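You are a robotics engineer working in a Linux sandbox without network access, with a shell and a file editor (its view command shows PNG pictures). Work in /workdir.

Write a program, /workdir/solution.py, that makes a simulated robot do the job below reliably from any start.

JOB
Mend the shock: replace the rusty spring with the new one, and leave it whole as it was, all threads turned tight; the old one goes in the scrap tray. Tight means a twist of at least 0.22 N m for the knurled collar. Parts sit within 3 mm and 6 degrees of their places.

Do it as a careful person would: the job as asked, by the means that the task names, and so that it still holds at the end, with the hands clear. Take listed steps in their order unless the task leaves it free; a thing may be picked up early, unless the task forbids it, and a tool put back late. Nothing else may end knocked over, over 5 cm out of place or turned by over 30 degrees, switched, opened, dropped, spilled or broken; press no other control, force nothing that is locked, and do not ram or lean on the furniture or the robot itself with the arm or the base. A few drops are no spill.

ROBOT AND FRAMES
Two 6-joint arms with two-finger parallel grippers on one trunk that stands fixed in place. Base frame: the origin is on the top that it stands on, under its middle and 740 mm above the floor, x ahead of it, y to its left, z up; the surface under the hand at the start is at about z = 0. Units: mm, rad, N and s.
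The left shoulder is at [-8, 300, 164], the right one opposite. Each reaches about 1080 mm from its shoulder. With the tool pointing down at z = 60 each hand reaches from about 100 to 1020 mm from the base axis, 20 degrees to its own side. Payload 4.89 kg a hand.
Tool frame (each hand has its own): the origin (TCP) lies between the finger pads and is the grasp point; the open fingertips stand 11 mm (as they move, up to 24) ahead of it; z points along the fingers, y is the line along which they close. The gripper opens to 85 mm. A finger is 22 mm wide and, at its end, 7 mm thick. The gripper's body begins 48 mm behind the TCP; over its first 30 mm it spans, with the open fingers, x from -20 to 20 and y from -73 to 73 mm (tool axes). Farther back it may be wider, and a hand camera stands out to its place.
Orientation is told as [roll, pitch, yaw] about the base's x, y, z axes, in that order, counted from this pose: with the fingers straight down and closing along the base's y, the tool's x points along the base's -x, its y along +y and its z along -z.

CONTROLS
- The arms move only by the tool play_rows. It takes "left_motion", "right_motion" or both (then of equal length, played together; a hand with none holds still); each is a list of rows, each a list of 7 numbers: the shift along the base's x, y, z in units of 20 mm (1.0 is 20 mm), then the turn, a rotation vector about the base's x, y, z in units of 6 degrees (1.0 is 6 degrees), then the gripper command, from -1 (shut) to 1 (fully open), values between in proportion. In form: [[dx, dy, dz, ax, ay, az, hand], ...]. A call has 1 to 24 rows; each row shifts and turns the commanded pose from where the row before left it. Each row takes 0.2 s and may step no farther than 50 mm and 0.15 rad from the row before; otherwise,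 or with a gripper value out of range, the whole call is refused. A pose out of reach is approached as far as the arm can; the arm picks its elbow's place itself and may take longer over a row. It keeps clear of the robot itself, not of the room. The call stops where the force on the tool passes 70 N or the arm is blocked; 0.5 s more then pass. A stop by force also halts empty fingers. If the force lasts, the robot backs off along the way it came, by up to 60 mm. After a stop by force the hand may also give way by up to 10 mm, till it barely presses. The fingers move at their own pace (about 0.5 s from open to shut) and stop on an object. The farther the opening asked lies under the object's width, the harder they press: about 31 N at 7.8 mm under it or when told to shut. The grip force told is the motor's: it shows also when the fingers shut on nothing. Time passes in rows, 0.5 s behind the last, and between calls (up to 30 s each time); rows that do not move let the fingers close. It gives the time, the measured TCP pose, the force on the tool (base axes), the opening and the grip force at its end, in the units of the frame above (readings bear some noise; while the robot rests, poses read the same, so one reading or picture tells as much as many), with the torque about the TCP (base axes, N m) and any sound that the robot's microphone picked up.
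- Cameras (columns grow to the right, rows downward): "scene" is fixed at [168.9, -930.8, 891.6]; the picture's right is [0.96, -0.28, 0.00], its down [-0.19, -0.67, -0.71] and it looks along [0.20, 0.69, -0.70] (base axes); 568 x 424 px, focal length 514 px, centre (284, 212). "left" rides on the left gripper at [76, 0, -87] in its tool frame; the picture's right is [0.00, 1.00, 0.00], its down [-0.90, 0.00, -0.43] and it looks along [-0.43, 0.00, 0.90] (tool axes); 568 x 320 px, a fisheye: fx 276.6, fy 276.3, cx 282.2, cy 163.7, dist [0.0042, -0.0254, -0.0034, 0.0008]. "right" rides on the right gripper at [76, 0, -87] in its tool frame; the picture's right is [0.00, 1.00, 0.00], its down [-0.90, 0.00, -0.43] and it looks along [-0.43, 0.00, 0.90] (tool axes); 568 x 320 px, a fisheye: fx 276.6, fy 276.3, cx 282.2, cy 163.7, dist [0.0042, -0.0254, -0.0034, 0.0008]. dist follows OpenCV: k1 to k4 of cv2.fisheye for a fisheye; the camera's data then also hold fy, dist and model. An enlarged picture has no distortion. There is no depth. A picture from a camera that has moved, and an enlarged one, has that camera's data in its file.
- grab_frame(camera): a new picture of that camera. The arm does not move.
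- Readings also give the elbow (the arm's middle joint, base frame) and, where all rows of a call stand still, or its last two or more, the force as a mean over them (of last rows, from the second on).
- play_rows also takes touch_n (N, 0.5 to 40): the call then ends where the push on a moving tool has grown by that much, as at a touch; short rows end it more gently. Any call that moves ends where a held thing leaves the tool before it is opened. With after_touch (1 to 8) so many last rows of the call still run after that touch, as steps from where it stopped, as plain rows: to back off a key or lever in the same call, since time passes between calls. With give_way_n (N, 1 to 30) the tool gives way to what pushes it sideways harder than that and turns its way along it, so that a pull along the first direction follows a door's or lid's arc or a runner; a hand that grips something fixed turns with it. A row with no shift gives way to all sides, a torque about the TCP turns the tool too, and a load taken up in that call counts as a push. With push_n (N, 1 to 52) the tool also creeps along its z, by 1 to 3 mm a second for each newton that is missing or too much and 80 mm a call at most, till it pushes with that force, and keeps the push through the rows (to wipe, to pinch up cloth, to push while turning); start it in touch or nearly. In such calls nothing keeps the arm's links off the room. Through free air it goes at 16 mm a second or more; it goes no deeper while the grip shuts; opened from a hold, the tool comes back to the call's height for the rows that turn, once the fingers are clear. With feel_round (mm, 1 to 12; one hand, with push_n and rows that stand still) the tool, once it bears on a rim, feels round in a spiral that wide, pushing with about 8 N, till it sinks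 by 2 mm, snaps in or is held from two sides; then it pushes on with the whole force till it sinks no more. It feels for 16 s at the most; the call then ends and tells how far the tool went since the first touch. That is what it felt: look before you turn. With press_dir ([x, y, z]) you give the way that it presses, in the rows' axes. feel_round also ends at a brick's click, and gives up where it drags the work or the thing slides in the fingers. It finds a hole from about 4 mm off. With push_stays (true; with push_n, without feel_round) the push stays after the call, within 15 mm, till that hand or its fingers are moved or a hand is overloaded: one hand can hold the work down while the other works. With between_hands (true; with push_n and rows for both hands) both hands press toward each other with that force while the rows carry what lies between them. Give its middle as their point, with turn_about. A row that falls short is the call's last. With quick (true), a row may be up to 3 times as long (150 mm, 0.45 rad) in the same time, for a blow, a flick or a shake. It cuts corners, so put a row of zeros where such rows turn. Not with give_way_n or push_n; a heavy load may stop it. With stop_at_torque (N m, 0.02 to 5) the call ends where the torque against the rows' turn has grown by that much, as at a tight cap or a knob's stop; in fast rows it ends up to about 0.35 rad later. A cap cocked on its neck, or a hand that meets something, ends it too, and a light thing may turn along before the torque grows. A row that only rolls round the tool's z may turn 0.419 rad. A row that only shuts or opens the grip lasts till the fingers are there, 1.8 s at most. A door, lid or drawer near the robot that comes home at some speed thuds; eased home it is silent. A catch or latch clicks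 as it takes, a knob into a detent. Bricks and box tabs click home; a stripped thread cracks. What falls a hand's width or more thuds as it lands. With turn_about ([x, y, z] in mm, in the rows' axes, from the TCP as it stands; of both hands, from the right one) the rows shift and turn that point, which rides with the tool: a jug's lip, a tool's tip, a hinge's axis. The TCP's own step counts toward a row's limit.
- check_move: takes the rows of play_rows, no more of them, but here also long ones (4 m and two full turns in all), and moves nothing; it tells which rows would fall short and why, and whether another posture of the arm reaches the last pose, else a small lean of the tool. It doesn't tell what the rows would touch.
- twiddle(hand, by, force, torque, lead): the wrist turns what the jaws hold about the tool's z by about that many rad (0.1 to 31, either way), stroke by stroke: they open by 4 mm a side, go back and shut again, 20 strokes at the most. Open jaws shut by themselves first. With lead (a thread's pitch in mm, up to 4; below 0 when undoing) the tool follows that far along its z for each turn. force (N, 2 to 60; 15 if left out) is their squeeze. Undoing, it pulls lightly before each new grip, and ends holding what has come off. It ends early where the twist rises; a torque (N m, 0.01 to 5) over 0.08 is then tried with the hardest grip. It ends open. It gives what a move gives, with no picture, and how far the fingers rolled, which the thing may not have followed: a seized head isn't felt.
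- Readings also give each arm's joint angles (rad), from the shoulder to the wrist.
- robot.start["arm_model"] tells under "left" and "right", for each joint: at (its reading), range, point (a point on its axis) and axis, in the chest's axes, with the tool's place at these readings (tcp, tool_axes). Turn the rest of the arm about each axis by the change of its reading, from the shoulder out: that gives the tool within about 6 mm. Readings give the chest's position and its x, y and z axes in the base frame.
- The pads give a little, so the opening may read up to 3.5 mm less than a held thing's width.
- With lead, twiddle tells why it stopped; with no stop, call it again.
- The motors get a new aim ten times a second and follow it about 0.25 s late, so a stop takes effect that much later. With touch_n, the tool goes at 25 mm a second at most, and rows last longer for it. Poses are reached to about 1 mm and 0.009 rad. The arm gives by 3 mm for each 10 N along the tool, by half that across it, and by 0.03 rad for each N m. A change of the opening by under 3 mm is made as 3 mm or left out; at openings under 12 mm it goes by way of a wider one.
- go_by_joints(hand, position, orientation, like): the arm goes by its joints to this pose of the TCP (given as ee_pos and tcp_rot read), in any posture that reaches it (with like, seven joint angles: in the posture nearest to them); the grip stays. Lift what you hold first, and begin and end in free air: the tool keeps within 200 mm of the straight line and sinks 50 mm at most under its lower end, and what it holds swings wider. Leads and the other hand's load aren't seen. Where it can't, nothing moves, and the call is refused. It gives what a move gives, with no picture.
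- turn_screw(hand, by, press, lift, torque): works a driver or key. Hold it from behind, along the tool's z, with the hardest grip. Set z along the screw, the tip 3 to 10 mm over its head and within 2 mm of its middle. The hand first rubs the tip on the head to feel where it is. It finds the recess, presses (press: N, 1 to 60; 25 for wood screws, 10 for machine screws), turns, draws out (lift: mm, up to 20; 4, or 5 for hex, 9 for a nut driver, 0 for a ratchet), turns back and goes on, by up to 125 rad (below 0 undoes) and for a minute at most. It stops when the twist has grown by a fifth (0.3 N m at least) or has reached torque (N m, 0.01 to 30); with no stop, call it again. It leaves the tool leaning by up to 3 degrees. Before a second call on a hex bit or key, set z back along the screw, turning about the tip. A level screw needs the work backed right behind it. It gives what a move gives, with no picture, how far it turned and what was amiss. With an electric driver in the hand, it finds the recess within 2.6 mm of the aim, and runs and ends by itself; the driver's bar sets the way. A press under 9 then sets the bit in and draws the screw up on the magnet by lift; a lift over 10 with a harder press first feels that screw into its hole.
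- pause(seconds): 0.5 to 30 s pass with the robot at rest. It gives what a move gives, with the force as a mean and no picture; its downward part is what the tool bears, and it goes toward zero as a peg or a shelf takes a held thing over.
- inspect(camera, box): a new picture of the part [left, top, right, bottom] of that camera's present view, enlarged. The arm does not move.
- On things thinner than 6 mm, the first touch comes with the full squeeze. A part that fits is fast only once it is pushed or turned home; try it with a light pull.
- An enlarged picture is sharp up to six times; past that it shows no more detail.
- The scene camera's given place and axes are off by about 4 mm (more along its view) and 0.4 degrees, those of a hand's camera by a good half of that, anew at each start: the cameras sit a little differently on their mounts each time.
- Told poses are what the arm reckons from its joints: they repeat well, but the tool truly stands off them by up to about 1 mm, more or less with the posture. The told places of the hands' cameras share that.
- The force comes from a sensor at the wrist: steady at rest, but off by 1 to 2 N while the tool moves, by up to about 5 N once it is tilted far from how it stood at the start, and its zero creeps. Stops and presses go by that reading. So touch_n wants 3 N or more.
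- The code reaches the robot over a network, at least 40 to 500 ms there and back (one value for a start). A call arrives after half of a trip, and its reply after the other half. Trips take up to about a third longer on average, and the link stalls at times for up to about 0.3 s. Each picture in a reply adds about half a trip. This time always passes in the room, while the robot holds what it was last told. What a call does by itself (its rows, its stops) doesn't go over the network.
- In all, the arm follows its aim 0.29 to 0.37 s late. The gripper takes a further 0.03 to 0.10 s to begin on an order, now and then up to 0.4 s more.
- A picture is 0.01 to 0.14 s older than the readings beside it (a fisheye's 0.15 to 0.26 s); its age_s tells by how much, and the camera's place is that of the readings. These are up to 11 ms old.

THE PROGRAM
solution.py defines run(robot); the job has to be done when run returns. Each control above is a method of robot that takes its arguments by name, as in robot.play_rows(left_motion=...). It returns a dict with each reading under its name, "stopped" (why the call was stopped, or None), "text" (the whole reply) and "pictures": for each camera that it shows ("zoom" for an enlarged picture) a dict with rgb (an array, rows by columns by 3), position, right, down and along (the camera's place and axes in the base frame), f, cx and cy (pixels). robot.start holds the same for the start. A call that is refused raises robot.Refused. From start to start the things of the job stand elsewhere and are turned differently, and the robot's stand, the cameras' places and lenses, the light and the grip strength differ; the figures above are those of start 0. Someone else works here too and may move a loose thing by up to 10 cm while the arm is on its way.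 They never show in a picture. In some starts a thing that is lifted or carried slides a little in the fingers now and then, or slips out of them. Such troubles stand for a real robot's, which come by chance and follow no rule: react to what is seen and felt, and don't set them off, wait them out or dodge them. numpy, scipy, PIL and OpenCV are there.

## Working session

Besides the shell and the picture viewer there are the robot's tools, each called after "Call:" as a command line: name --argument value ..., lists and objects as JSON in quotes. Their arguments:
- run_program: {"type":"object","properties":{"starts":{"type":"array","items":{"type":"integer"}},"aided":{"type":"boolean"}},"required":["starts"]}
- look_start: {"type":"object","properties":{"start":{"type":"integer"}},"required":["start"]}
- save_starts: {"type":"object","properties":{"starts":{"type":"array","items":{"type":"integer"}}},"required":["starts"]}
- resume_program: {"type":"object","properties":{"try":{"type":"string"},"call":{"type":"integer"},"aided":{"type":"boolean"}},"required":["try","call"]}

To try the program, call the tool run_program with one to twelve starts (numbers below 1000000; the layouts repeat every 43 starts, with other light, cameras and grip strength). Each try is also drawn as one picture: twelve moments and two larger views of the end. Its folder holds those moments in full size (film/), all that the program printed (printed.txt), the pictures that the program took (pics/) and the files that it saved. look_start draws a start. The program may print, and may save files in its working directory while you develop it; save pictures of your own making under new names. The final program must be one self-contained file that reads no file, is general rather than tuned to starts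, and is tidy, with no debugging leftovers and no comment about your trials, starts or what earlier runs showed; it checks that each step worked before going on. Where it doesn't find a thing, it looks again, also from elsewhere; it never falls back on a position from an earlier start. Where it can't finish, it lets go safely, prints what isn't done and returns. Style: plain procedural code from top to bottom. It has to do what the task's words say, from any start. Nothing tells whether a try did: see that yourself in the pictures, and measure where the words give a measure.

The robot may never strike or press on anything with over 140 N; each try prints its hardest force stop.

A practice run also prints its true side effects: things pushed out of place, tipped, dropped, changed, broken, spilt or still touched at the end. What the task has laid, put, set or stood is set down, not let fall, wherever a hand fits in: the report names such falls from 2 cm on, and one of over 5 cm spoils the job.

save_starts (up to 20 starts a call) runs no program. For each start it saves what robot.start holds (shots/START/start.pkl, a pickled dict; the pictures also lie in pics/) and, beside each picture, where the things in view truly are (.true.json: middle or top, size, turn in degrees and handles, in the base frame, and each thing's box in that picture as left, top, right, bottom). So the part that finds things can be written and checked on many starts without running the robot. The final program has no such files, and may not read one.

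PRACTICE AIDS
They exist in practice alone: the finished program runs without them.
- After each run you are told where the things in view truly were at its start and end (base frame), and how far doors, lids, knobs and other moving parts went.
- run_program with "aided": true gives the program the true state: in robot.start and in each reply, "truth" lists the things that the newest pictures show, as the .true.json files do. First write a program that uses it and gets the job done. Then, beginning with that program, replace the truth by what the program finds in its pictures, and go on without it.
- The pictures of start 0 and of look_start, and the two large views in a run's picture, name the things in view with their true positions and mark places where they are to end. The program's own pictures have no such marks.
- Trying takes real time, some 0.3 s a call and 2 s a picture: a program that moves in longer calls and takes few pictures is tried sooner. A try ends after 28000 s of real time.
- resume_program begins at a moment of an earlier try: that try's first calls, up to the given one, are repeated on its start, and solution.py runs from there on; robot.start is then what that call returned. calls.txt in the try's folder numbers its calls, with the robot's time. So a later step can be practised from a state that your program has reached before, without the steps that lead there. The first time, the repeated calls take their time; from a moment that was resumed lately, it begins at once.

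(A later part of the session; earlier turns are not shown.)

Call:
run_program --starts '[20,16,3,5,6,7]' --aided true

```text
start 20: the program ran to its end; ended at 884 s after 508 calls; force stops 0; side effects: shock rusty was dropped, not set down; picture: runs/040_start20/film.png
truly, at the start (base frame, mm): new spring middle [429.0, -183.0, 48.0], turned 162.0 degrees; nylon washer middle [350.0, -50.0, 155.0], turned -90.0 degrees; knurled collar middle [350.0, -50.0, 166.0], turned -90.0 degrees; eye bush middle [350.0, -39.0, 195.0], turned 90.0 degrees; eye bush middle [350.0, -61.0, 195.0], turned 90.0 degrees; rusty spring middle [350.0, -50.0, 104.0], turned -90.0 degrees; shock scrap top [430.0, 230.0, 4.0], turned -90.0 degrees; leaflet middle [648.0, -205.0, 133.0], turned -74.0 degrees; scrap tray middle [430.0, 230.0, 18.0], turned -90.0 degrees
truly, at the end (base frame, mm): new spring middle [349.0, -50.0, 104.0], turned -90.0 degrees; nylon washer middle [350.0, -51.0, 155.0], turned -38.0 degrees; knurled collar middle [350.0, -50.0, 166.0], turned -151.0 degrees; eye bush middle [350.0, -39.0, 195.0], turned 0.0 degrees; eye bush middle [350.0, -61.0, 195.0], turned 180.0 degrees; rusty spring middle [432.0, 228.0, 52.0], turned -88.0 degrees; shock scrap top [430.0, 230.0, 4.0], turned -90.0 degrees
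Trying to put the rusty spring in the scrap tray: the rusty spring slipped out of the fingers.
Trying to put the rusty spring in the scrap tray: the rusty spring slipped out of the fingers.
Trying to fit the washer: the washer slipped out of the fingers.
Trying to fit the washer: the washer has shifted too far in the fingers.
Trying to fit the washer: the fingers missed the washer.
The shock is mended and the rusty spring is in the scrap tray.

start 16: the program ran to its end; ended at 815 s after 425 calls; force stops 0; side effects: shock rusty was dropped, not set down; picture: runs/040_start16/film.png
truly, at the start (base frame, mm): new spring middle [257.0, -161.0, 48.0], turned 70.0 degrees; nylon washer middle [350.0, -150.0, 155.0], turned -90.0 degrees; knurled collar middle [350.0, -150.0, 166.0], turned -90.0 degrees; eye bush middle [350.0, -139.0, 195.0], turned 90.0 degrees; eye bush middle [350.0, -161.0, 195.0], turned 90.0 degrees; rusty spring middle [350.0, -150.0, 104.0], turned -90.0 degrees; shock scrap top [430.0, 130.0, 4.0], turned -90.0 degrees; leaflet middle [657.0, -313.0, 133.0], turned -108.0 degrees; scrap tray middle [430.0, 130.0, 18.0], turned -90.0 degrees
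truly, at the end (base frame, mm): new spring middle [350.0, -150.0, 104.0], turned -110.0 degrees; nylon washer middle [350.0, -150.0, 155.0], turned -120.0 degrees; knurled collar middle [350.0, -150.0, 166.0], turned 180.0 degrees; eye bush middle [350.0, -139.0, 195.0], turned 0.0 degrees; eye bush middle [350.0, -161.0, 195.0], turned 180.0 degrees; rusty spring middle [430.0, 127.0, 52.0], turned -95.0 degrees; shock scrap top [430.0, 130.0, 4.0], turned -90.0 degrees
Trying to put the rusty spring in the scrap tray: the rusty spring slipped out of the fingers.
Trying to fit the new spring: the new spring slipped out of the fingers.
The shock is mended and the rusty spring is in the scrap tray.

start 3: the program ran to its end; ended at 1259 s after 602 calls; force stops 0; side effects: none; picture: runs/040_start3/film.png
truly, at the start (base frame, mm): new spring middle [266.0, -205.0, 48.0], turned -119.0 degrees; nylon washer middle [250.0, -50.0, 155.0], turned -90.0 degrees; knurled collar middle [250.0, -50.0, 166.0], turned -90.0 degrees; eye bush middle [250.0, -39.0, 195.0], turned 90.0 degrees; eye bush middle [250.0, -61.0, 195.0], turned 90.0 degrees; rusty spring middle [250.0, -50.0, 104.0], turned -90.0 degrees; shock scrap top [330.0, 230.0, 4.0], turned -90.0 degrees; leaflet middle [643.0, -266.0, 133.0], turned -79.0 degrees; scrap tray middle [330.0, 230.0, 18.0], turned -90.0 degrees
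truly, at the end (base frame, mm): new spring middle [250.0, -50.0, 104.0], turned -93.0 degrees; nylon washer middle [250.0, -50.0, 155.0], turned -90.0 degrees; knurled collar middle [250.0, -50.0, 166.0], turned -155.0 degrees; eye bush middle [250.0, -39.0, 195.0], turned 0.0 degrees; eye bush middle [250.0, -61.0, 195.0], turned 180.0 degrees; rusty spring middle [329.0, 231.0, 52.0], turned -105.0 degrees; shock scrap top [330.0, 230.0, 4.0], turned -90.0 degrees; scrap tray middle [330.0, 230.0, 18.0], turned -90.0 degrees
Trying to screw the collar tight: the collar met no thread, so it has been turned over.
Trying to push in the first bush: the first bush slipped out of the fingers.
The shock is mended and the rusty spring is in the scrap tray.

start 5: the program ran to its end; ended at 847 s after 407 calls; force stops 0; side effects: none; picture: runs/040_start5/film.png
truly, at the start (base frame, mm): new spring middle [492.0, -147.0, 48.0], turned -57.0 degrees; nylon washer middle [350.0, -50.0, 155.0], turned -90.0 degrees; knurled collar middle [350.0, -50.0, 166.0], turned -90.0 degrees; eye bush middle [350.0, -39.0, 195.0], turned 90.0 degrees; eye bush middle [350.0, -61.0, 195.0], turned 90.0 degrees; rusty spring middle [350.0, -50.0, 104.0], turned -90.0 degrees; shock scrap top [430.0, 230.0, 4.0], turned -90.0 degrees; leaflet middle [671.0, -200.0, 133.0], turned -94.0 degrees; scrap tray middle [430.0, 230.0, 18.0], turned -90.0 degrees
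truly, at the end (base frame, mm): new spring middle [351.0, -50.0, 104.0], turned -92.0 degrees; nylon washer middle [350.0, -50.0, 155.0], turned -90.0 degrees; knurled collar middle [350.0, -50.0, 166.0], turned -139.0 degrees; eye bush middle [350.0, -39.0, 195.0], turned 0.0 degrees; eye bush middle [350.0, -61.0, 195.0], turned 180.0 degrees; rusty spring middle [433.0, 230.0, 52.0], turned -105.0 degrees; shock scrap top [430.0, 230.0, 4.0], turned -90.0 degrees
Trying to screw the collar tight: the collar slipped out of the fingers.
The shock is mended and the rusty spring is in the scrap tray.

start 6: the program ran to its end; ended at 928 s after 465 calls; force stops 0; side effects: none; picture: runs/040_start6/film.png
truly, at the start (base frame, mm): new spring middle [270.0, 112.0, 48.0], turned 41.0 degrees; nylon washer middle [350.0, 150.0, 155.0], turned -90.0 degrees; knurled collar middle [350.0, 150.0, 166.0], turned -90.0 degrees; eye bush middle [350.0, 161.0, 195.0], turned 90.0 degrees; eye bush middle [350.0, 139.0, 195.0], turned 90.0 degrees; rusty spring middle [350.0, 150.0, 104.0], turned -90.0 degrees; shock scrap top [430.0, 430.0, 4.0], turned -90.0 degrees; leaflet middle [641.0, -83.0, 133.0], turned -74.0 degrees
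truly, at the end (base frame, mm): new spring middle [350.0, 150.0, 104.0], turned -88.0 degrees; nylon washer middle [349.0, 150.0, 155.0], turned -60.0 degrees; knurled collar middle [350.0, 150.0, 166.0], turned -102.0 degrees; eye bush middle [350.0, 161.0, 195.0], turned 0.0 degrees; eye bush middle [350.0, 139.0, 195.0], turned 0.0 degrees; rusty spring middle [431.0, 430.0, 52.0], turned -75.0 degrees; shock scrap top [430.0, 430.0, 4.0], turned -90.0 degrees
Trying to fit the washer: the washer slipped out of the fingers.
Trying to screw the collar tight: the collar slipped out of the fingers.
The shock is mended and the rusty spring is in the scrap tray.

start 7: the program ran to its end; ended at 1072 s after 514 calls; force stops 0; side effects: none; picture: runs/040_start7/film.png
truly, at the start (base frame, mm): new spring middle [365.0, -274.0, 48.0], turned 94.0 degrees; nylon washer middle [350.0, -50.0, 155.0], turned -90.0 degrees; knurled collar middle [350.0, -50.0, 166.0], turned -90.0 degrees; eye bush middle [350.0, -39.0, 195.0], turned 90.0 degrees; eye bush middle [350.0, -61.0, 195.0], turned 90.0 degrees; rusty spring middle [350.0, -50.0, 104.0], turned -90.0 degrees; shock scrap top [430.0, 230.0, 4.0], turned -90.0 degrees; leaflet middle [677.0, -260.0, 133.0], turned -70.0 degrees; scrap tray middle [430.0, 230.0, 18.0], turned -90.0 degrees
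truly, at the end (base frame, mm): new spring middle [350.0, -50.0, 104.0], turned -119.0 degrees; nylon washer middle [350.0, -50.0, 155.0], turned -90.0 degrees; knurled collar middle [350.0, -50.0, 166.0], turned -153.0 degrees; eye bush middle [407.0, 137.0, 11.0], turned 30.0 degrees; eye bush middle [206.0, -84.0, 10.0], turned -150.0 degrees; rusty spring middle [429.0, 225.0, 52.0], turned -104.0 degrees; shock scrap top [431.0, 228.0, 4.0], turned -90.0 degrees
Trying to pull out the first bush: the first bush slipped out of the fingers.
Trying to fit the new spring: the new spring slipped out of the fingers.
Trying to push in the first bush: the left hand met something on its way down.
Trying to push in the first bush: the left hand met something on its way down.
Trying to push in the first bush: the left hand met something on its way down.
Trying to push in the first bush: the left hand met something on its way down.
Trying to push in the first bush: the left hand met something on its way down.
Trying to push in the first bush: the left hand met something on its way down.
Trying to push in the first bush: the left hand met something on its way down.
Trying to push in the first bush: the left hand met something on its way down.
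Not done: push in the first bush; push in the second bush; squeeze the bushes home; see that the rusty spring is still in the tray.
```

```bash
cd /workdir && ls && wc -l src/*.py
```

```text
build.sh
e1.py
lg.sh
lib.py
lint.py
mkresume.py
mkscen.py
mont.py
pics
runs
shots
solution.py
src
src_v1
src_v2a
src_v2b
src_v2c
start0
sv.py
t1.py
t2.py
t3.py
tab.py
vt.py
    291 src/a_head.py
    248 src/b_vision.py
    558 src/c_find.py
    593 src/d_steps.py
     38 src/x_drop.py
     17 src/x_resume.py
     31 src/x_scen.py
     88 src/z_dev.py
   1864 total
```

```bash
cd /workdir && cat src/a_head.py
```

```text
"""Mend the shock: swap its rusty spring for the new one.

The two eye bushes, the knurled collar and the nylon washer come off and are laid on free spots
of the bench. The rusty spring is stood in the scrap tray, the new one goes on, and the other
parts go back in reverse order. The left hand does the work; the right one only fetches what the
left cannot reach. Lengths are in mm, angles in rad, forces in N.
"""
import cv2
import numpy as np
from scipy.optimize import least_squares
from scipy.spatial.transform import Rotation

X, Y, Z = np.eye(3)
DOWN = np.diag([-1.0, 1.0, -1.0])
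SIDE = {'left': 1, 'right': -1}
MAIN = 'left'

# Tubes (axis, from, to, outer radius, inner radius) that make up each shape, about its own middle.
# The middle of a bush is that of its thick part; the middle of the shock is that of its eye.
SHAPES = {
    'collar': [(2, -5.4, 5.4, 25.4, 16.3)],
    'washer': [(2, -4.0, 4.0, 24.9, 16.4)],
    'bush': [(2, -7.3, 7.3, 9.2, 2.9), (2, 7.3, 12.9, 5.7, 2.9)],
    'shock': [(1, -6.5, 6.5, 11.0, 6.0), (1, 6.5, 21.3, 9.2, 2.9), (1, -21.3, -6.5, 9.2, 2.9),
              (2, -34.8, -24.0, 25.4, 16.3), (2, -43.6, -35.4, 24.9, 16.4), (2, -45.0, -24.0, 15.4, 0.0)],
    'body': [(1, -6.5, 6.5, 11.0, 0.0), (2, -20.0, -10.0, 10.0, 0.0), (2, -140.0, -20.0, 15.0, 0.0)],
}
SPRING_LENGTH, COIL_RADIUS, WIRE_RADIUS, COIL_TURNS, TWO_TURNS_WIDTH = 94.0, 20.8, 3.35, 6.48, 24.5
EYE_HEIGHT, TRAY_FLOOR, PLATE_TOP = 195.0, 4.0, 8.0
PLATE_CORNERS = np.array([[45.0, 59, 0], [-45, 59, 0], [-45, -59, 0], [45, -59, 0]])
BUSH_OFFSET, BUSHES_WIDTH = 13.9, 43.0
THREAD_LEAD = 1.5 / (2 * np.pi)
THREAD_ANGLE = 38.2
TIGHT_TORQUE = 0.4

# For each part: its shape and colour, its width in the jaws, the opening to pass over it, how far its
# middle lies ahead of the TCP when held, and the height of its middle on the bench and on the shock.
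BUSH = dict(shape='bush', colour=None, width=18.7, opening=36, ahead=17.0, on_bench=9.3, on_shock=EYE_HEIGHT)
SPRING = dict(shape='spring', width=48.8, opening=68, ahead=58.0, on_bench=47.5, on_shock=103.6)
PARTS = {
    'first bush': dict(BUSH, side=1),
    'second bush': dict(BUSH, side=-1),
    'collar': dict(shape='collar', colour='blue', width=49.6, opening=64, ahead=17.7, on_bench=5.7, on_shock=165.7),
    'washer': dict(shape='washer', colour=None, width=50.0, opening=64, ahead=19.0, on_bench=4.3, on_shock=155.6),
    'rusty spring': dict(SPRING, colour='rust'),
    'new spring': dict(SPRING, colour='red'),
}
BUSHES, RINGS = ('first bush', 'second bush'), ('collar', 'washer')

# Hue range in degrees and least saturation.
COLOURS = {'red': (-14, 11, 0.5), 'rust': (11, 33, 0.42), 'yellow': (33, 62, 0.55), 'blue': (-150, -118, 0.35)}

# The arm's links, the wrist's offset to the side, and the TCP's heights when it crosses the bench.
UPPER_ARM, FOREARM, WRIST_BEND, WRIST_TO_TCP, WRIST_OFFSET = 425.0, 392.0, 100.0, 242.0, 134.0
LOW, HIGH = 255.0, 345.0

state = {}


class Trouble(Exception):
    """A step did not work out."""


def unit(v):
    return v / np.maximum(np.linalg.norm(v, axis=-1, keepdims=True), 1e-9)


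def rotation(vector):
    return Rotation.from_rotvec(vector).as_matrix()


def rotation_vector(matrix):
    return Rotation.from_matrix(matrix).as_rotvec()


def wrap(angle):
    return (angle + np.pi) % (2 * np.pi) - np.pi


def level(angle):
    return np.array([np.cos(angle), np.sin(angle), 0.0])


def all_round(count=24):
    return np.arange(count) * 2 * np.pi / count


def bearing(vector):
    return np.arctan2(vector[1], vector[0])


def at_height(point, z):
    return np.array([point[0], point[1], z], float)


def apart(a, b):
    return np.hypot(a[..., 0] - b[..., 0], a[..., 1] - b[..., 1])


def facing(yaw, pitch=0.0):
    """The tool's axes with the fingers down, then pitched, then yawed."""
    return rotation(yaw * Z) @ rotation(pitch * Y) @ DOWN


def yaw_of(turn):
    return bearing(turn[:, 1]) - np.pi / 2


def on_side(way):
    """The axes of a part that lies with its own axis pointing this way."""
    return rotation(bearing(way) * Z) @ rotation(np.pi / 2 * Y)


def upright(turn):
    return bool(abs(turn[2, 2]) > 0.7)


def right_way_up(name, turn):
    """Whether the part's axis points as it does on the shock: level for a bush, upright for the others."""
    return upright(turn) != (name in BUSHES)


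def jaw_widths(name, attitude):
    """The part's width in the jaws and the opening to pass over it, for this attitude in the tool's axes."""
    if PARTS[name]['shape'] == 'spring' and abs(attitude[1, 2]) > 0.7:
        return TWO_TURNS_WIDTH, TWO_TURNS_WIDTH + 3.5
    return PARTS[name]['width'], PARTS[name]['opening']


# ---------------------------------------------------------------- moving the arms

def command(control, **arguments):
    try:
        reply = getattr(state['robot'], control)(**arguments)
    except state['robot'].Refused as refusal:
        raise Trouble(f'{control} was refused: {refusal}')
    if control not in ('grab_frame', 'inspect'):
        state['reply'] = reply
    return reply


def tcp(hand):
    return np.array(state['reply'][hand + '_ee_pos'], float)


def tool_axes(hand):
    return Rotation.from_euler('xyz', state['reply'][hand + '_tcp_rot']).as_matrix() @ DOWN


def force(hand):
    return np.array(state['reply'][hand + '_wrist_force'], float)


def jaw_gap(hand):
    return state['reply'][hand + '_grip_width']


def aim(hand):
    return state['aim'][hand][0]


def middle_yaw(hand, place, turn=DOWN):
    """The direction of the arm's plane, and so the yaw at which the last joint is in mid range."""
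    out = place - WRIST_TO_TCP * turn[:, 2] - state['foot'][hand]
    return bearing(out) + SIDE[hand] * np.arcsin(min(WRIST_OFFSET / np.hypot(out[0], out[1]), 1.0))


def wrist_roll(hand, place, turn):
    return wrap(yaw_of(turn) - middle_yaw(hand, place, turn))


def swing_to(hand, place, turn):
    """The change of yaw from the present aim to this pose, the way round that the wrist allows."""
    before, after = (middle_yaw(hand, *pose) + wrist_roll(hand, *pose) for pose in (state['aim'][hand], (place, turn)))
    return after - before


def forget(name):
    if state['lies'].get(name) is not None:
        state['last seen'][name] = state['lies'][name][0]
    state['lies'][name] = None


def play(hand, poses, rest=0, **options):
    """Lead the hand through the poses. True if a touch or a twist that was asked for stopped it."""
    poses = [state['aim'][hand]] + poses + poses[-1:] * rest
    grip = float(np.clip(state['opening'][hand] / 42.5 - 1, -1, 1))
    rows = [[float(v) for v in np.r_[(b[0] - a[0]) / 20, rotation_vector(b[1] @ a[1].T) / np.radians(6), grip]]
            for a, b in zip(poses, poses[1:])]
    for first in range(0, len(rows), 24):
        stopped = command('play_rows', **{hand + '_motion': rows[first:first + 24]}, **options)['stopped']
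        state['aim'][hand] = poses[min(first + 24, len(rows))]
        short = 'out of reach' in state['reply']['text']
        if stopped or short:
            way = unit(poses[-1][0] - poses[0][0])
            if stopped and 'as was asked' in stopped and way.any():
                state['aim'][hand] = (poses[0][0] + way * (way @ (tcp(hand) - poses[0][0])), poses[-1][1])
            else:
                state['aim'][hand] = (tcp(hand), tool_axes(hand))
            break
    name = state['held'][hand]
    if name and jaw_gap(hand) < jaw_widths(name, state['in hand'][1])[0] - 7:
        state['held'][hand], state['last seen'][name] = None, tcp(hand)
        state['fallen'].add(name)
        raise Trouble(f'the {name} slipped out of the fingers')
    if stopped and 'asked' not in stopped:
        raise Trouble(f'the {hand} hand was stopped: {stopped}')
    if short:
        raise Trouble(f'the {hand} hand fell short of its aim')
    return bool(stopped)


def path(hand, place, turn, step, bow=0.0):
    """Poses from the present aim to this one: the TCP goes in a straight line, or with a bow of 1 the wrist does."""
    place0, turn0 = state['aim'][hand]
    swing = swing_to(hand, place, turn)
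    lean = rotation_vector(rotation(-swing * Z) @ turn @ turn0.T)
    angle = abs(swing) + np.linalg.norm(lean)
    length = np.linalg.norm(place - place0) + 1.5 * bow * WRIST_TO_TCP * angle
    count = int(np.ceil(max(length / step, angle / 0.14, 1)))
    poses = []
    for t in np.linspace(0, 1, count + 1)[1:]:
        now = rotation(t * swing * Z) @ rotation(t * lean) @ turn0
        bulge = at_height((now - turn0 - t * (turn - turn0))[:, 2], 0)
        poses.append((place0 + t * (place - place0) + bow * WRIST_TO_TCP * bulge, now))
    return poses


def go(hand, place, turn=None, step=40.0, **options):
    """Move in a straight line."""
    return play(hand, path(hand, place, state['aim'][hand][1] if turn is None else turn, step), **options)


def spin(hand, angle, rise=0.0, rate=0.4, **options):
    """Roll the tool about its own axis, anticlockwise as seen from above."""
    place, turn = state['aim'][hand]
    up = -turn[:, 2]
    return play(hand, [(place + t * rise * up, rotation(t * angle * up) @ turn)
                       for t in np.linspace(0, 1, int(abs(angle) / rate) + 2)[1:]], **options)


def settle(hand, place, turn):
    """Go to a pose in free air and work off what the arm's friction leaves over."""
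    go(hand, place, turn)
    for _ in range(3):
        twist = rotation_vector(tool_axes(hand) @ turn.T)
        if np.abs(tcp(hand) - place).max() < 0.8 and np.linalg.norm(twist) < 0.012:
            break
        state['aim'][hand] = (place + 0.7 * (tcp(hand) - place), rotation(0.6 * twist) @ turn)
        go(hand, place, turn)


def jaws(hand, opening):
    state['opening'][hand] = opening
    play(hand, [state['aim'][hand]])


def travel(hand, place, turn, feel=False):
    """Go up, across above everything on the bench, and down; if asked, feeling for a touch on the way down."""
    name, (place0, turn0) = state['held'][hand], state['aim'][hand]
    leaning = max(turn[2, 2], turn0[2, 2]) > -0.97
    hemmed_in = state['open'][bench_cell(np.linspace(place0, place, 8))].min() < 130
    height = HIGH if leaning or hemmed_in or (name and PARTS[name]['shape'] == 'spring') else LOW
    if apart(place0, place) < 25 and np.linalg.norm(rotation_vector(turn @ turn0.T)) < 0.2 and not feel:
        height = max(place[2], place0[2])
    if place0[2] < height - 1:
        go(hand, at_height(place0, height))
    swing = swing_to(hand, aim(hand), turn)
    if not name and apart(place0, place) < 25 and abs(swing) > 0.5 and turn0[2, 2] < -0.9999:
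        spin(hand, swing)
    paths = [path(hand, at_height(place, max(height, place[2])), turn, 40.0, bow) for bow in (0.0, 1.0)]
    play(hand, min(paths, key=lambda poses: np.mean([arm_balls(hand, *pose) is None for pose in poses])))
    if height > place[2] + 0.01 and (go(hand, place, step=5, touch_n=8) if feel else go(hand, place, step=25)):
        raise Trouble(f'the {hand} hand met something on its way down')


def stand_by(hand, y):
    """Hold the hand high over the bench, with its camera looking down."""
    travel(hand, np.array([330.0, y, 450.0]), facing(0, 0.3))


def take_turn(hand):
    """Put this hand to work; the other arm first folds up over its own foot, out of the way."""
    for other in state['at work'] - {hand}:
        stand_by(other, 150 * SIDE[other])
        go(other, np.array([220.0, 70 * SIDE[other], 960.0]), facing(-SIDE[other] * np.pi / 4, -1.4))
        state['at work'].discard(other)
    if hand not in state['at work']:
        state['at work'].add(hand)
        go(hand, np.array([330.0, 150 * SIDE[hand], 450.0]), facing(0, 0.3))
    return hand
```

```bash
cd /workdir && sed -n 1,420p src/d_steps.py
```

```text
# ---------------------------------------------------------------- holding and setting down

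def over_shock(hand):
    return apart(tcp(hand), state['shock']) < 12


def reach_down(hand, place, turn, opening, depth, back_off=2.0):
    """Bring the open fingers down round a thing, feeling for a touch over the last stretch."""
    above = place + depth * Z
    if apart(aim(hand), place) > 25 or aim(hand)[2] > above[2] + 100:
        state['opening'][hand] = opening
    travel(hand, above + 25 * Z, turn)
    if abs(jaw_gap(hand) - opening) > 3:
        jaws(hand, opening)
    settle(hand, above, turn)
    if go(hand, place, step=2.0, touch_n=5):
        if tcp(hand)[2] > place[2] + 6:
            raise Trouble('the fingers met something on their way down')
        place = at_height(place, tcp(hand)[2] + back_off)
    settle(hand, place, turn)


def grip(hand, name, width=None):
    jaws(hand, 0)
    if abs(jaw_gap(hand) - (width or PARTS[name]['width'])) > 3.5:
        raise Trouble(f'the fingers missed the {name}')


def note_hold(hand, name, middle, attitude):
    """Note that the hand holds the part, which has this pose."""
    turn = tool_axes(hand)
    offset, attitude = (middle - tcp(hand)) @ turn, turn.T @ attitude
    state['held'][hand], state['lies'][name] = name, None
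    state['in hand'] = offset if abs(attitude[1, 2]) > 0.7 else offset * [1, 0, 1], attitude


def held_pose(hand):
    offset, attitude = state['in hand']
    return tcp(hand) + tool_axes(hand) @ offset, tool_axes(hand) @ attitude


def check_hold(hand):
    """See how the part sits in the fingers now; it may have slid or swung. False if it is not seen."""
    name, (middle, attitude) = state['held'][hand], held_pose(hand)
    shape, (across, between, along) = PARTS[name]['shape'], tool_axes(hand).T
    pivot = tcp(hand) + 16 * along
    pic = close_view(hand, (pivot + middle) / 2, {'bush': 26, 'spring': 50}.get(shape, 38))
    best = refine(pic, shape, middle, attitude, [across, between, along], [between], 2.0)
    if best[2] < 0.7:
        others = {'bush': [np.eye(3), DOWN], 'spring': [rotation(a * Z) for a in all_round(6)]}.get(shape, [np.eye(3)])
        poses = [(pivot + swing @ (middle - pivot), swing @ attitude @ other)
                 for a in np.radians(np.arange(-36, 37, 6)) for swing in [rotation(a * between)] for other in others]
        for place, turn in search(pic, shape, poses, lattice(across, along, 12, 1.5), 1.5)[:5]:
            spins = [between] + [turn[:, 2]] * (shape == 'spring')
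            fit = refine(pic, shape, place, turn, [across, between, along], spins, 2.0)
            if fit[2] > best[2] + 0.07:
                best = fit
    if best[2] > 0.38:
        note_hold(hand, name, *best[:2])
    return best[2] > 0.38


def resting_pitch(name):
    """The pitch of the hand at which the held part is the right way up: a bush lies, the others stand."""
    x, y, z = state['in hand'][1][:, 2]
    return 0.0 if abs(y) > 0.7 else wrap(2 * (np.arctan2(z, x) if name in BUSHES else -np.arctan2(x, z))) / 2


def leave(hand):
    """Note that the held part now rests where it is."""
    name = state['held'][hand]
    state['lies'][name], state['held'][hand] = held_pose(hand), None
    state['last seen'][name] = state['lies'][name][0]
    state['fallen'].discard(name)


def release(hand):
    _, opening = jaw_widths(state['held'][hand], state['in hand'][1])
    leave(hand)
    jaws(hand, opening)
    go(hand, aim(hand) + 45 * Z, step=20)


def lower_until_touch(hand, expected):
    """Lower the hand until what it holds, or else a fingertip, bears on something; slowly near the expected height."""
    if not go(hand, at_height(aim(hand), expected + 6), step=2.5, touch_n=4):
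        go(hand, at_height(aim(hand), min(expected - 14, 15)), step=1.0, touch_n=4)


def set_down(hand, spots, floor=0.0, tipped=False):
    """Set the held part on one of the spots: the right way up, or tipped if asked or if the hand cannot right it."""
    name = state['held'][hand]
    part, spring = PARTS[name], PARTS[name]['shape'] == 'spring'
    for _ in range(1 + spring):
        check_hold(hand)
        wanted, height = resting_pitch(name), floor + part['on_bench']
        if tipped or abs(wanted) > 1.3 or abs(state['in hand'][1][1, 2]) > 0.7:
            wanted, height = wanted - np.sign(wanted) * np.pi / 2, floor + part['width'] / 2
        pitch = np.clip(wanted, -1.05 if spring else -0.62, 1.1)
        options = [(at_height(spot, height) - turn @ state['in hand'][0], turn, cost)
                   for spot, cost in spots for turn in [facing(yaw, pitch) for yaw in all_round()]]
        _, place, turn = clearest([hand], name, options, part['opening'])
        travel(hand, place + 38 * Z, turn)
        spots = [(place + turn @ state['in hand'][0], 0.0)]
    lower_until_touch(hand, place[2])
    if tcp(hand)[2] > place[2] + 12 + 25 * abs(wanted - pitch):
        state['bare'][apart(BENCH, place) < 40] = 0
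        raise Trouble(f'the {name} met something on its way down')
    release(hand)


def lay_aside(hand):
    set_down(hand, free_spots(state['held'][hand]))


def draw_off(hand):
    """Take the held part up and clear; a bush that is in the eye comes out sideways first."""
    name, middle = state['held'][hand], held_pose(hand)[0]
    if name in BUSHES and np.linalg.norm(middle - state['shock']) < 30:
        go(hand, aim(hand) + bush_way(name) * (BUSH_OFFSET + 20 - (middle - state['shock']) @ bush_way(name)), step=3)
    go(hand, aim(hand) + 12 * Z, step=4)
    go(hand, at_height(aim(hand), max(aim(hand)[2], HIGH if PARTS[name]['shape'] == 'spring' else LOW)), step=15)


def make_safe():
    """After a step has failed: set down what a hand holds, open the jaws and take the hands up."""
    for hand in sorted(state['at work']):
        for tries_left in range(4, -1, -1):
            try:
                if state['held'][hand] and tries_left:
                    draw_off(hand)
                    lay_aside(hand)
                elif state['held'][hand]:
                    lower_until_touch(hand, min(aim(hand)[2] - 6, 110))
                    release(hand)
                elif jaw_gap(hand) > 8 and state['opening'][hand] == 0:
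                    jaws(hand, min(jaw_gap(hand) + 16, 85))
                go(hand, at_height(aim(hand), max(aim(hand)[2], LOW)), step=20)
                break
            except Trouble as trouble:
                print(f'While making safe: {trouble}.')
                state['failed'].append(state['chosen'])


# ---------------------------------------------------------------- taking parts from the bench

def wire_grasps(middle, attitude):
    """Grasps of a lying spring that need no room beside it: the fingers reach into its gaps and pinch two turns."""
    turns, options = np.arange(-1, 0, 0.01) + COIL_TURNS / 2, []
    for lean in (0.0, 0.3, -0.3):
        first = turns[(coil(turns) @ attitude.T @ rotation(lean * attitude[:, 2]) @ Z).argmax()]
        inward = -attitude @ unit(coil(first) * [1, 1, 0])
        along = attitude @ unit(coil(first + 0.01) - coil(first - 0.01))
        place = middle + attitude @ (coil(first) + coil(first + 1)) / 2 - 16.5 * inward
        options += [(place, np.c_[way, np.cross(inward, way), inward], 45 + 20 * abs(lean)) for way in (along, -along)]
    return options


def grasps(name, middle, attitude):
    """The poses (place, turn, cost) in which the part can be taken.

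    One that is the wrong way up is taken aslant, to be righted, or else straight, to be moved to where there is room.
    """
    part, axis, options = PARTS[name], attitude[:, 2], []
    if not right_way_up(name, attitude):
        for yaw in all_round() if name in BUSHES else bearing(axis) + all_round(2):
            for pitch in {'bush': [0.96], 'spring': [-0.55, 0, 0.55, 0.8, 1.05]}.get(part['shape'], [-0.55, 0, 1.0]):
                turn = facing(yaw, pitch)
                if part['shape'] == 'spring':
                    place = middle + 20 * axis * np.sign(pitch * axis @ level(yaw)) - 12 * turn[:, 2]
                elif name in BUSHES:
                    place = middle + 14 * level(yaw) + (18 if axis[2] > 0 else 12.3) * Z
                else:
                    place = middle - turn @ [np.sign(pitch) * 6, 0, 18]
                options.append((place, turn, 10 * abs(pitch - 0.8) + 35 * (pitch == 0)))
        return options + (wire_grasps(middle, attitude) if part['shape'] == 'spring' and abs(axis[2]) < 0.12 else [])
    tip = fingertip_reach(part['width'])
    for index, yaw in enumerate(bearing(axis) + all_round(4) if name in BUSHES else all_round()):
        endwise = name in BUSHES and index % 2
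        target = middle + (2.8 if endwise else -5.5) * axis * (name in BUSHES) + (part['ahead'] - tip) * Z
        for pitch in (0.0, 0.3, -0.3, 0.55, -0.55):
            turn = facing(yaw, pitch)
            place = target - turn @ [-7 * np.sign(pitch), 0, tip] + 4 * abs(np.sin(pitch)) * Z
            cost = 20 * endwise if name in BUSHES else 60 * abs(turn[:, 1] @ axis)
            cost += 12 + 15 * abs(pitch) if pitch else 0
            if name == 'new spring':
                cost += 12 * (abs(wrist_roll(MAIN, state['shock'], facing(spring_yaw(turn.T @ attitude)))) > 2.6)
            options.append((place, turn, cost))
    return options


def spring_yaw(attitude):
    """The yaw at which a spring that has this attitude in the hand is turned as the old one was."""
    return state['wire end'] - bearing(DOWN @ attitude[:, 0])


def take_from_bench(name, suits=lambda turn: True):
    part, (middle, attitude) = PARTS[name], where(name)
    options = [option for option in grasps(name, middle, attitude) if suits(option[1])]
    hand, place, turn = clearest(SIDE, name, options, part['opening'])
    width, opening = jaw_widths(name, turn.T @ attitude)
    take_turn(hand)
    state['opening'][hand] = part['opening']
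    travel(hand, place + 55 * Z, turn, feel=crowding(hand, name, place + 55 * Z, turn, part['opening']) > 6)
    pic = close_view(hand, middle, {'bush': 26, 'spring': 60}.get(part['shape'], 40))
    seen, _, share = refine(pic, part['shape'], middle, attitude, [X, Y], [], 4.0)
    if share < 0.3:
        raise Trouble(f'the {name} is no longer where it was')
    shift = (seen - middle) * (share > 0.6)
    reach_down(hand, place + shift, turn, opening, 24, 0.0 if width == TWO_TURNS_WIDTH else 2.0)
    grip(hand, name, width)
    note_hold(hand, name, middle + shift, attitude)
    outward = at_height(middle - state['shock'], 0)
    go(hand, aim(hand) + 12 * Z + unit(outward) * max(35 + part['width'] / 2 - np.linalg.norm(outward), 0), step=4)
    go(hand, aim(hand) + 45 * Z, step=15)
    return hand


def turn_over(name):
    """Turn a ring over on the bench: tip it onto its edge, then take it from what was its underside."""
    find(name)
    hand = take_from_bench(name, lambda turn: turn[2, 0] < -0.5)
    set_down(hand, free_spots(name), tipped=True)
    top = level(yaw_of(tool_axes(hand)))
    find(name)
    lay_aside(take_from_bench(name, lambda turn: turn[:, 2] @ top > 0.3))


# ---------------------------------------------------------------- taking parts from the shock

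def seated(name):
    place, turn = where(name)
    middle, attitude = seat(name)
    return (np.linalg.norm(place - middle) < (6 if PARTS[name]['shape'] == 'spring' else 3.5)
            and abs(turn[:, 2] @ attitude[:, 2]) > 0.95)


def wind_back(height, roll):
    """With open jaws round the collar at this height, bring the wrist to this roll."""
    collar = PARTS['collar']
    place = at_height(state['shock'], height + collar['ahead'])
    turn = facing(middle_yaw(MAIN, place) + roll)
    if over_shock(MAIN) and aim(MAIN)[2] < place[2] + 10:
        jaws(MAIN, collar['opening'])
        spin(MAIN, swing_to(MAIN, place, turn))
        settle(MAIN, place, turn)
    else:
        reach_down(MAIN, place, turn, collar['opening'], 14)


def comes_away():
    """Try a light pull on what the jaws hold. If it stays, the hand goes back."""
    place, before = aim(MAIN), tcp(MAIN)[2]
    go(MAIN, place + 4 * Z, step=2)
    if tcp(MAIN)[2] > before + 2.2:
        return True
    go(MAIN, place)
    return False


def unscrew_collar(height):
    """Turn the collar up its thread, stroke by stroke, until it comes away in the fingers."""
    top = PARTS['collar']['on_shock'] + THREAD_ANGLE * THREAD_LEAD + 0.4
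    for _ in range(14):
        wind_back(height, -2.7)
        grip(MAIN, 'collar')
        spin(MAIN, 5.4, 5.4 * THREAD_LEAD)
        height = min(height + 5.4 * THREAD_LEAD, top)
        if height > top - 2.2 and comes_away():
            note_hold(MAIN, 'collar', tcp(MAIN) - PARTS['collar']['ahead'] * Z, np.eye(3))
            return
    raise Trouble('the collar does not come off')


def take_from_shock(name):
    part, (middle, attitude) = PARTS[name], where(name)
    take_turn(MAIN)
    if seated(name):
        middle = seat(name)[0]
    axis = attitude[:, 2] * np.sign(attitude[2, 2])
    cocked = name not in BUSHES and axis[2] < 0.99
    if name == 'collar' and middle[2] < 179 and not cocked:
        unscrew_collar(middle[2])
    else:
        place, yaw = middle + part['ahead'] * Z, state['shock yaw']
        if name in BUSHES:
            place, yaw = place + 5.8 * bush_way(name), bearing(-bush_way(name))
        if cocked:
            place, yaw = middle + (part['ahead'] - 18) * axis + 18 * Z, bearing(axis)
        if abs(wrist_roll(MAIN, place, facing(yaw))) > 2.85:
            yaw += np.pi
        reach_down(MAIN, place, facing(yaw), part['opening'], 24 if name in BUSHES else 16)
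        grip(MAIN, name)
        note_hold(MAIN, name, middle, attitude)
        if cocked and name in RINGS:
            go(MAIN, at_height(state['shock'], place[2] + 8), step=2)
    draw_off(MAIN)
    return MAIN


def take(name):
    """Take the part from wherever it is. Gives the hand that holds it."""
    if state['lies'][name] is None or not on_shock(where(name)[0]):
        find(name)
    if on_shock(where(name)[0]):
        return take_from_shock(name)
    if depth_in(state['tray'][1], where(name)[0]) > -60:
        find_tray()
    return take_from_bench(name)


def pick_up(name):
    """Get the part into the left hand with the fingers straight down, by way of a free spot if need be."""
    for _ in range(4):
        hand = take(name)
        if hand == MAIN and abs(resting_pitch(name)) < 0.15 and abs(state['in hand'][1][1, 2]) < 0.15:
            return
        lay_aside(hand)
    raise Trouble(f'the {name} could not be taken the right way up')


# ---------------------------------------------------------------- the steps: taking the shock apart

def make_room(_):
    stand_by(MAIN, 400)
    take_turn(MAIN)


def find_shock_and_tray(_):
    survey()
    state['tray'] = tray_in(state['views'])
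    if state['tray'] is None:
        raise Trouble('the scrap tray was not found')
    if not any(measure_shock(guess) for guess in shock_guesses()):
        raise Trouble('the shock was not found')
    for name in PARTS.keys() - {'new spring'}:
        state['lies'][name], state['last seen'][name] = seat(name), seat(name)[0]
    state['last seen']['new spring'] = next(iter(colour_guesses('new spring')), HIGH * Z)
    map_bench()


def remove(name):
    if on_shock(where(name)[0]):
        lay_aside(take(name))


def note_wire_end(name):
    pose = look_on_shock(name)
    if pose is not None:
        state['lies'][name], state['wire end'] = (seat(name)[0], pose[1]), bearing(pose[1][:, 0])


def in_tray(name):
    """Whether the part stands or lies on the floor of the tray."""
    place, turn = where(name)
    if on_shock(place):
        return False
    find_tray()
    return (depth_in(state['tray'][1], place) > 16 and place[2] < (60 if upright(turn) else 36)
            and not 0.15 < abs(turn[2, 2]) < 0.97)


def stand_in_tray(name):
    pick_up(name)
    set_down(MAIN, [(find_tray(), 0.0)], TRAY_FLOOR)
    state['lies'][name] = look_for(name, state['last seen'][name], 22) or state['lies'][name]
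    if not in_tray(name):
        raise Trouble(f'the {name} is not in the tray')


def scrap(name):
    if not in_tray(name):
        stand_in_tray(name)


def check_tray(name):
    """Look once more; if the part has only fallen into the tray, set it down there properly."""
    forget(name)
    if name in state['fallen'] or not in_tray(name):
        stand_in_tray(name)


# ---------------------------------------------------------------- the steps: putting the shock together

def carrying_pose(middle, yaw):
    """The tool pose at this yaw that puts the held part's middle here, the right way up."""
    pitch = resting_pitch(state['held'][MAIN])
    turn = facing(yaw, pitch if abs(pitch) > 0.025 else 0.0)
    return middle - turn @ state['in hand'][0], turn


def bring(name, middle, yaw, pitch, slide):
    """Carry the held part here, and see that it has not swung or slid in the fingers by more than this."""
    travel(MAIN, *carrying_pose(middle, yaw))
    if not check_hold(MAIN):
        raise Trouble(f'the {name} is not seen in the fingers')
    if abs(resting_pitch(name)) > pitch or not slide[0] < state['in hand'][0][2] - PARTS[name]['ahead'] < slide[1]:
        raise Trouble(f'the {name} has shifted too far in the fingers')


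def slide_on(name, yaw, height):
    """Lower the held ring or spring over the shock's body till its middle rests at this height; True if so."""
    above = at_height(state['shock'], 216 + PARTS[name]['on_bench'])
    bring(name, above, yaw, 0.15, (-7, 2 if name == 'new spring' else 7))
    settle(MAIN, *carrying_pose(above, yaw))
    end = aim(MAIN)[2] - above[2] + height
    for _ in range(8):
        free = force(MAIN)
        touched = aim(MAIN)[2] > end + 6 and go(MAIN, at_height(aim(MAIN), end + 5), step=3.0, touch_n=5)
        if not (touched or go(MAIN, at_height(aim(MAIN), end - 5), step=1.0, touch_n=4)):
            return False
        if tcp(MAIN)[2] < end + 2.5:
            return True
        go(MAIN, aim(MAIN) - 2 * Z, rest=2)
        go(MAIN, aim(MAIN) + 4 * Z + 0.8 * unit((force(MAIN) - free) * [1, 1, 0]))
    raise Trouble(f'the {name} catches on its way down')
```

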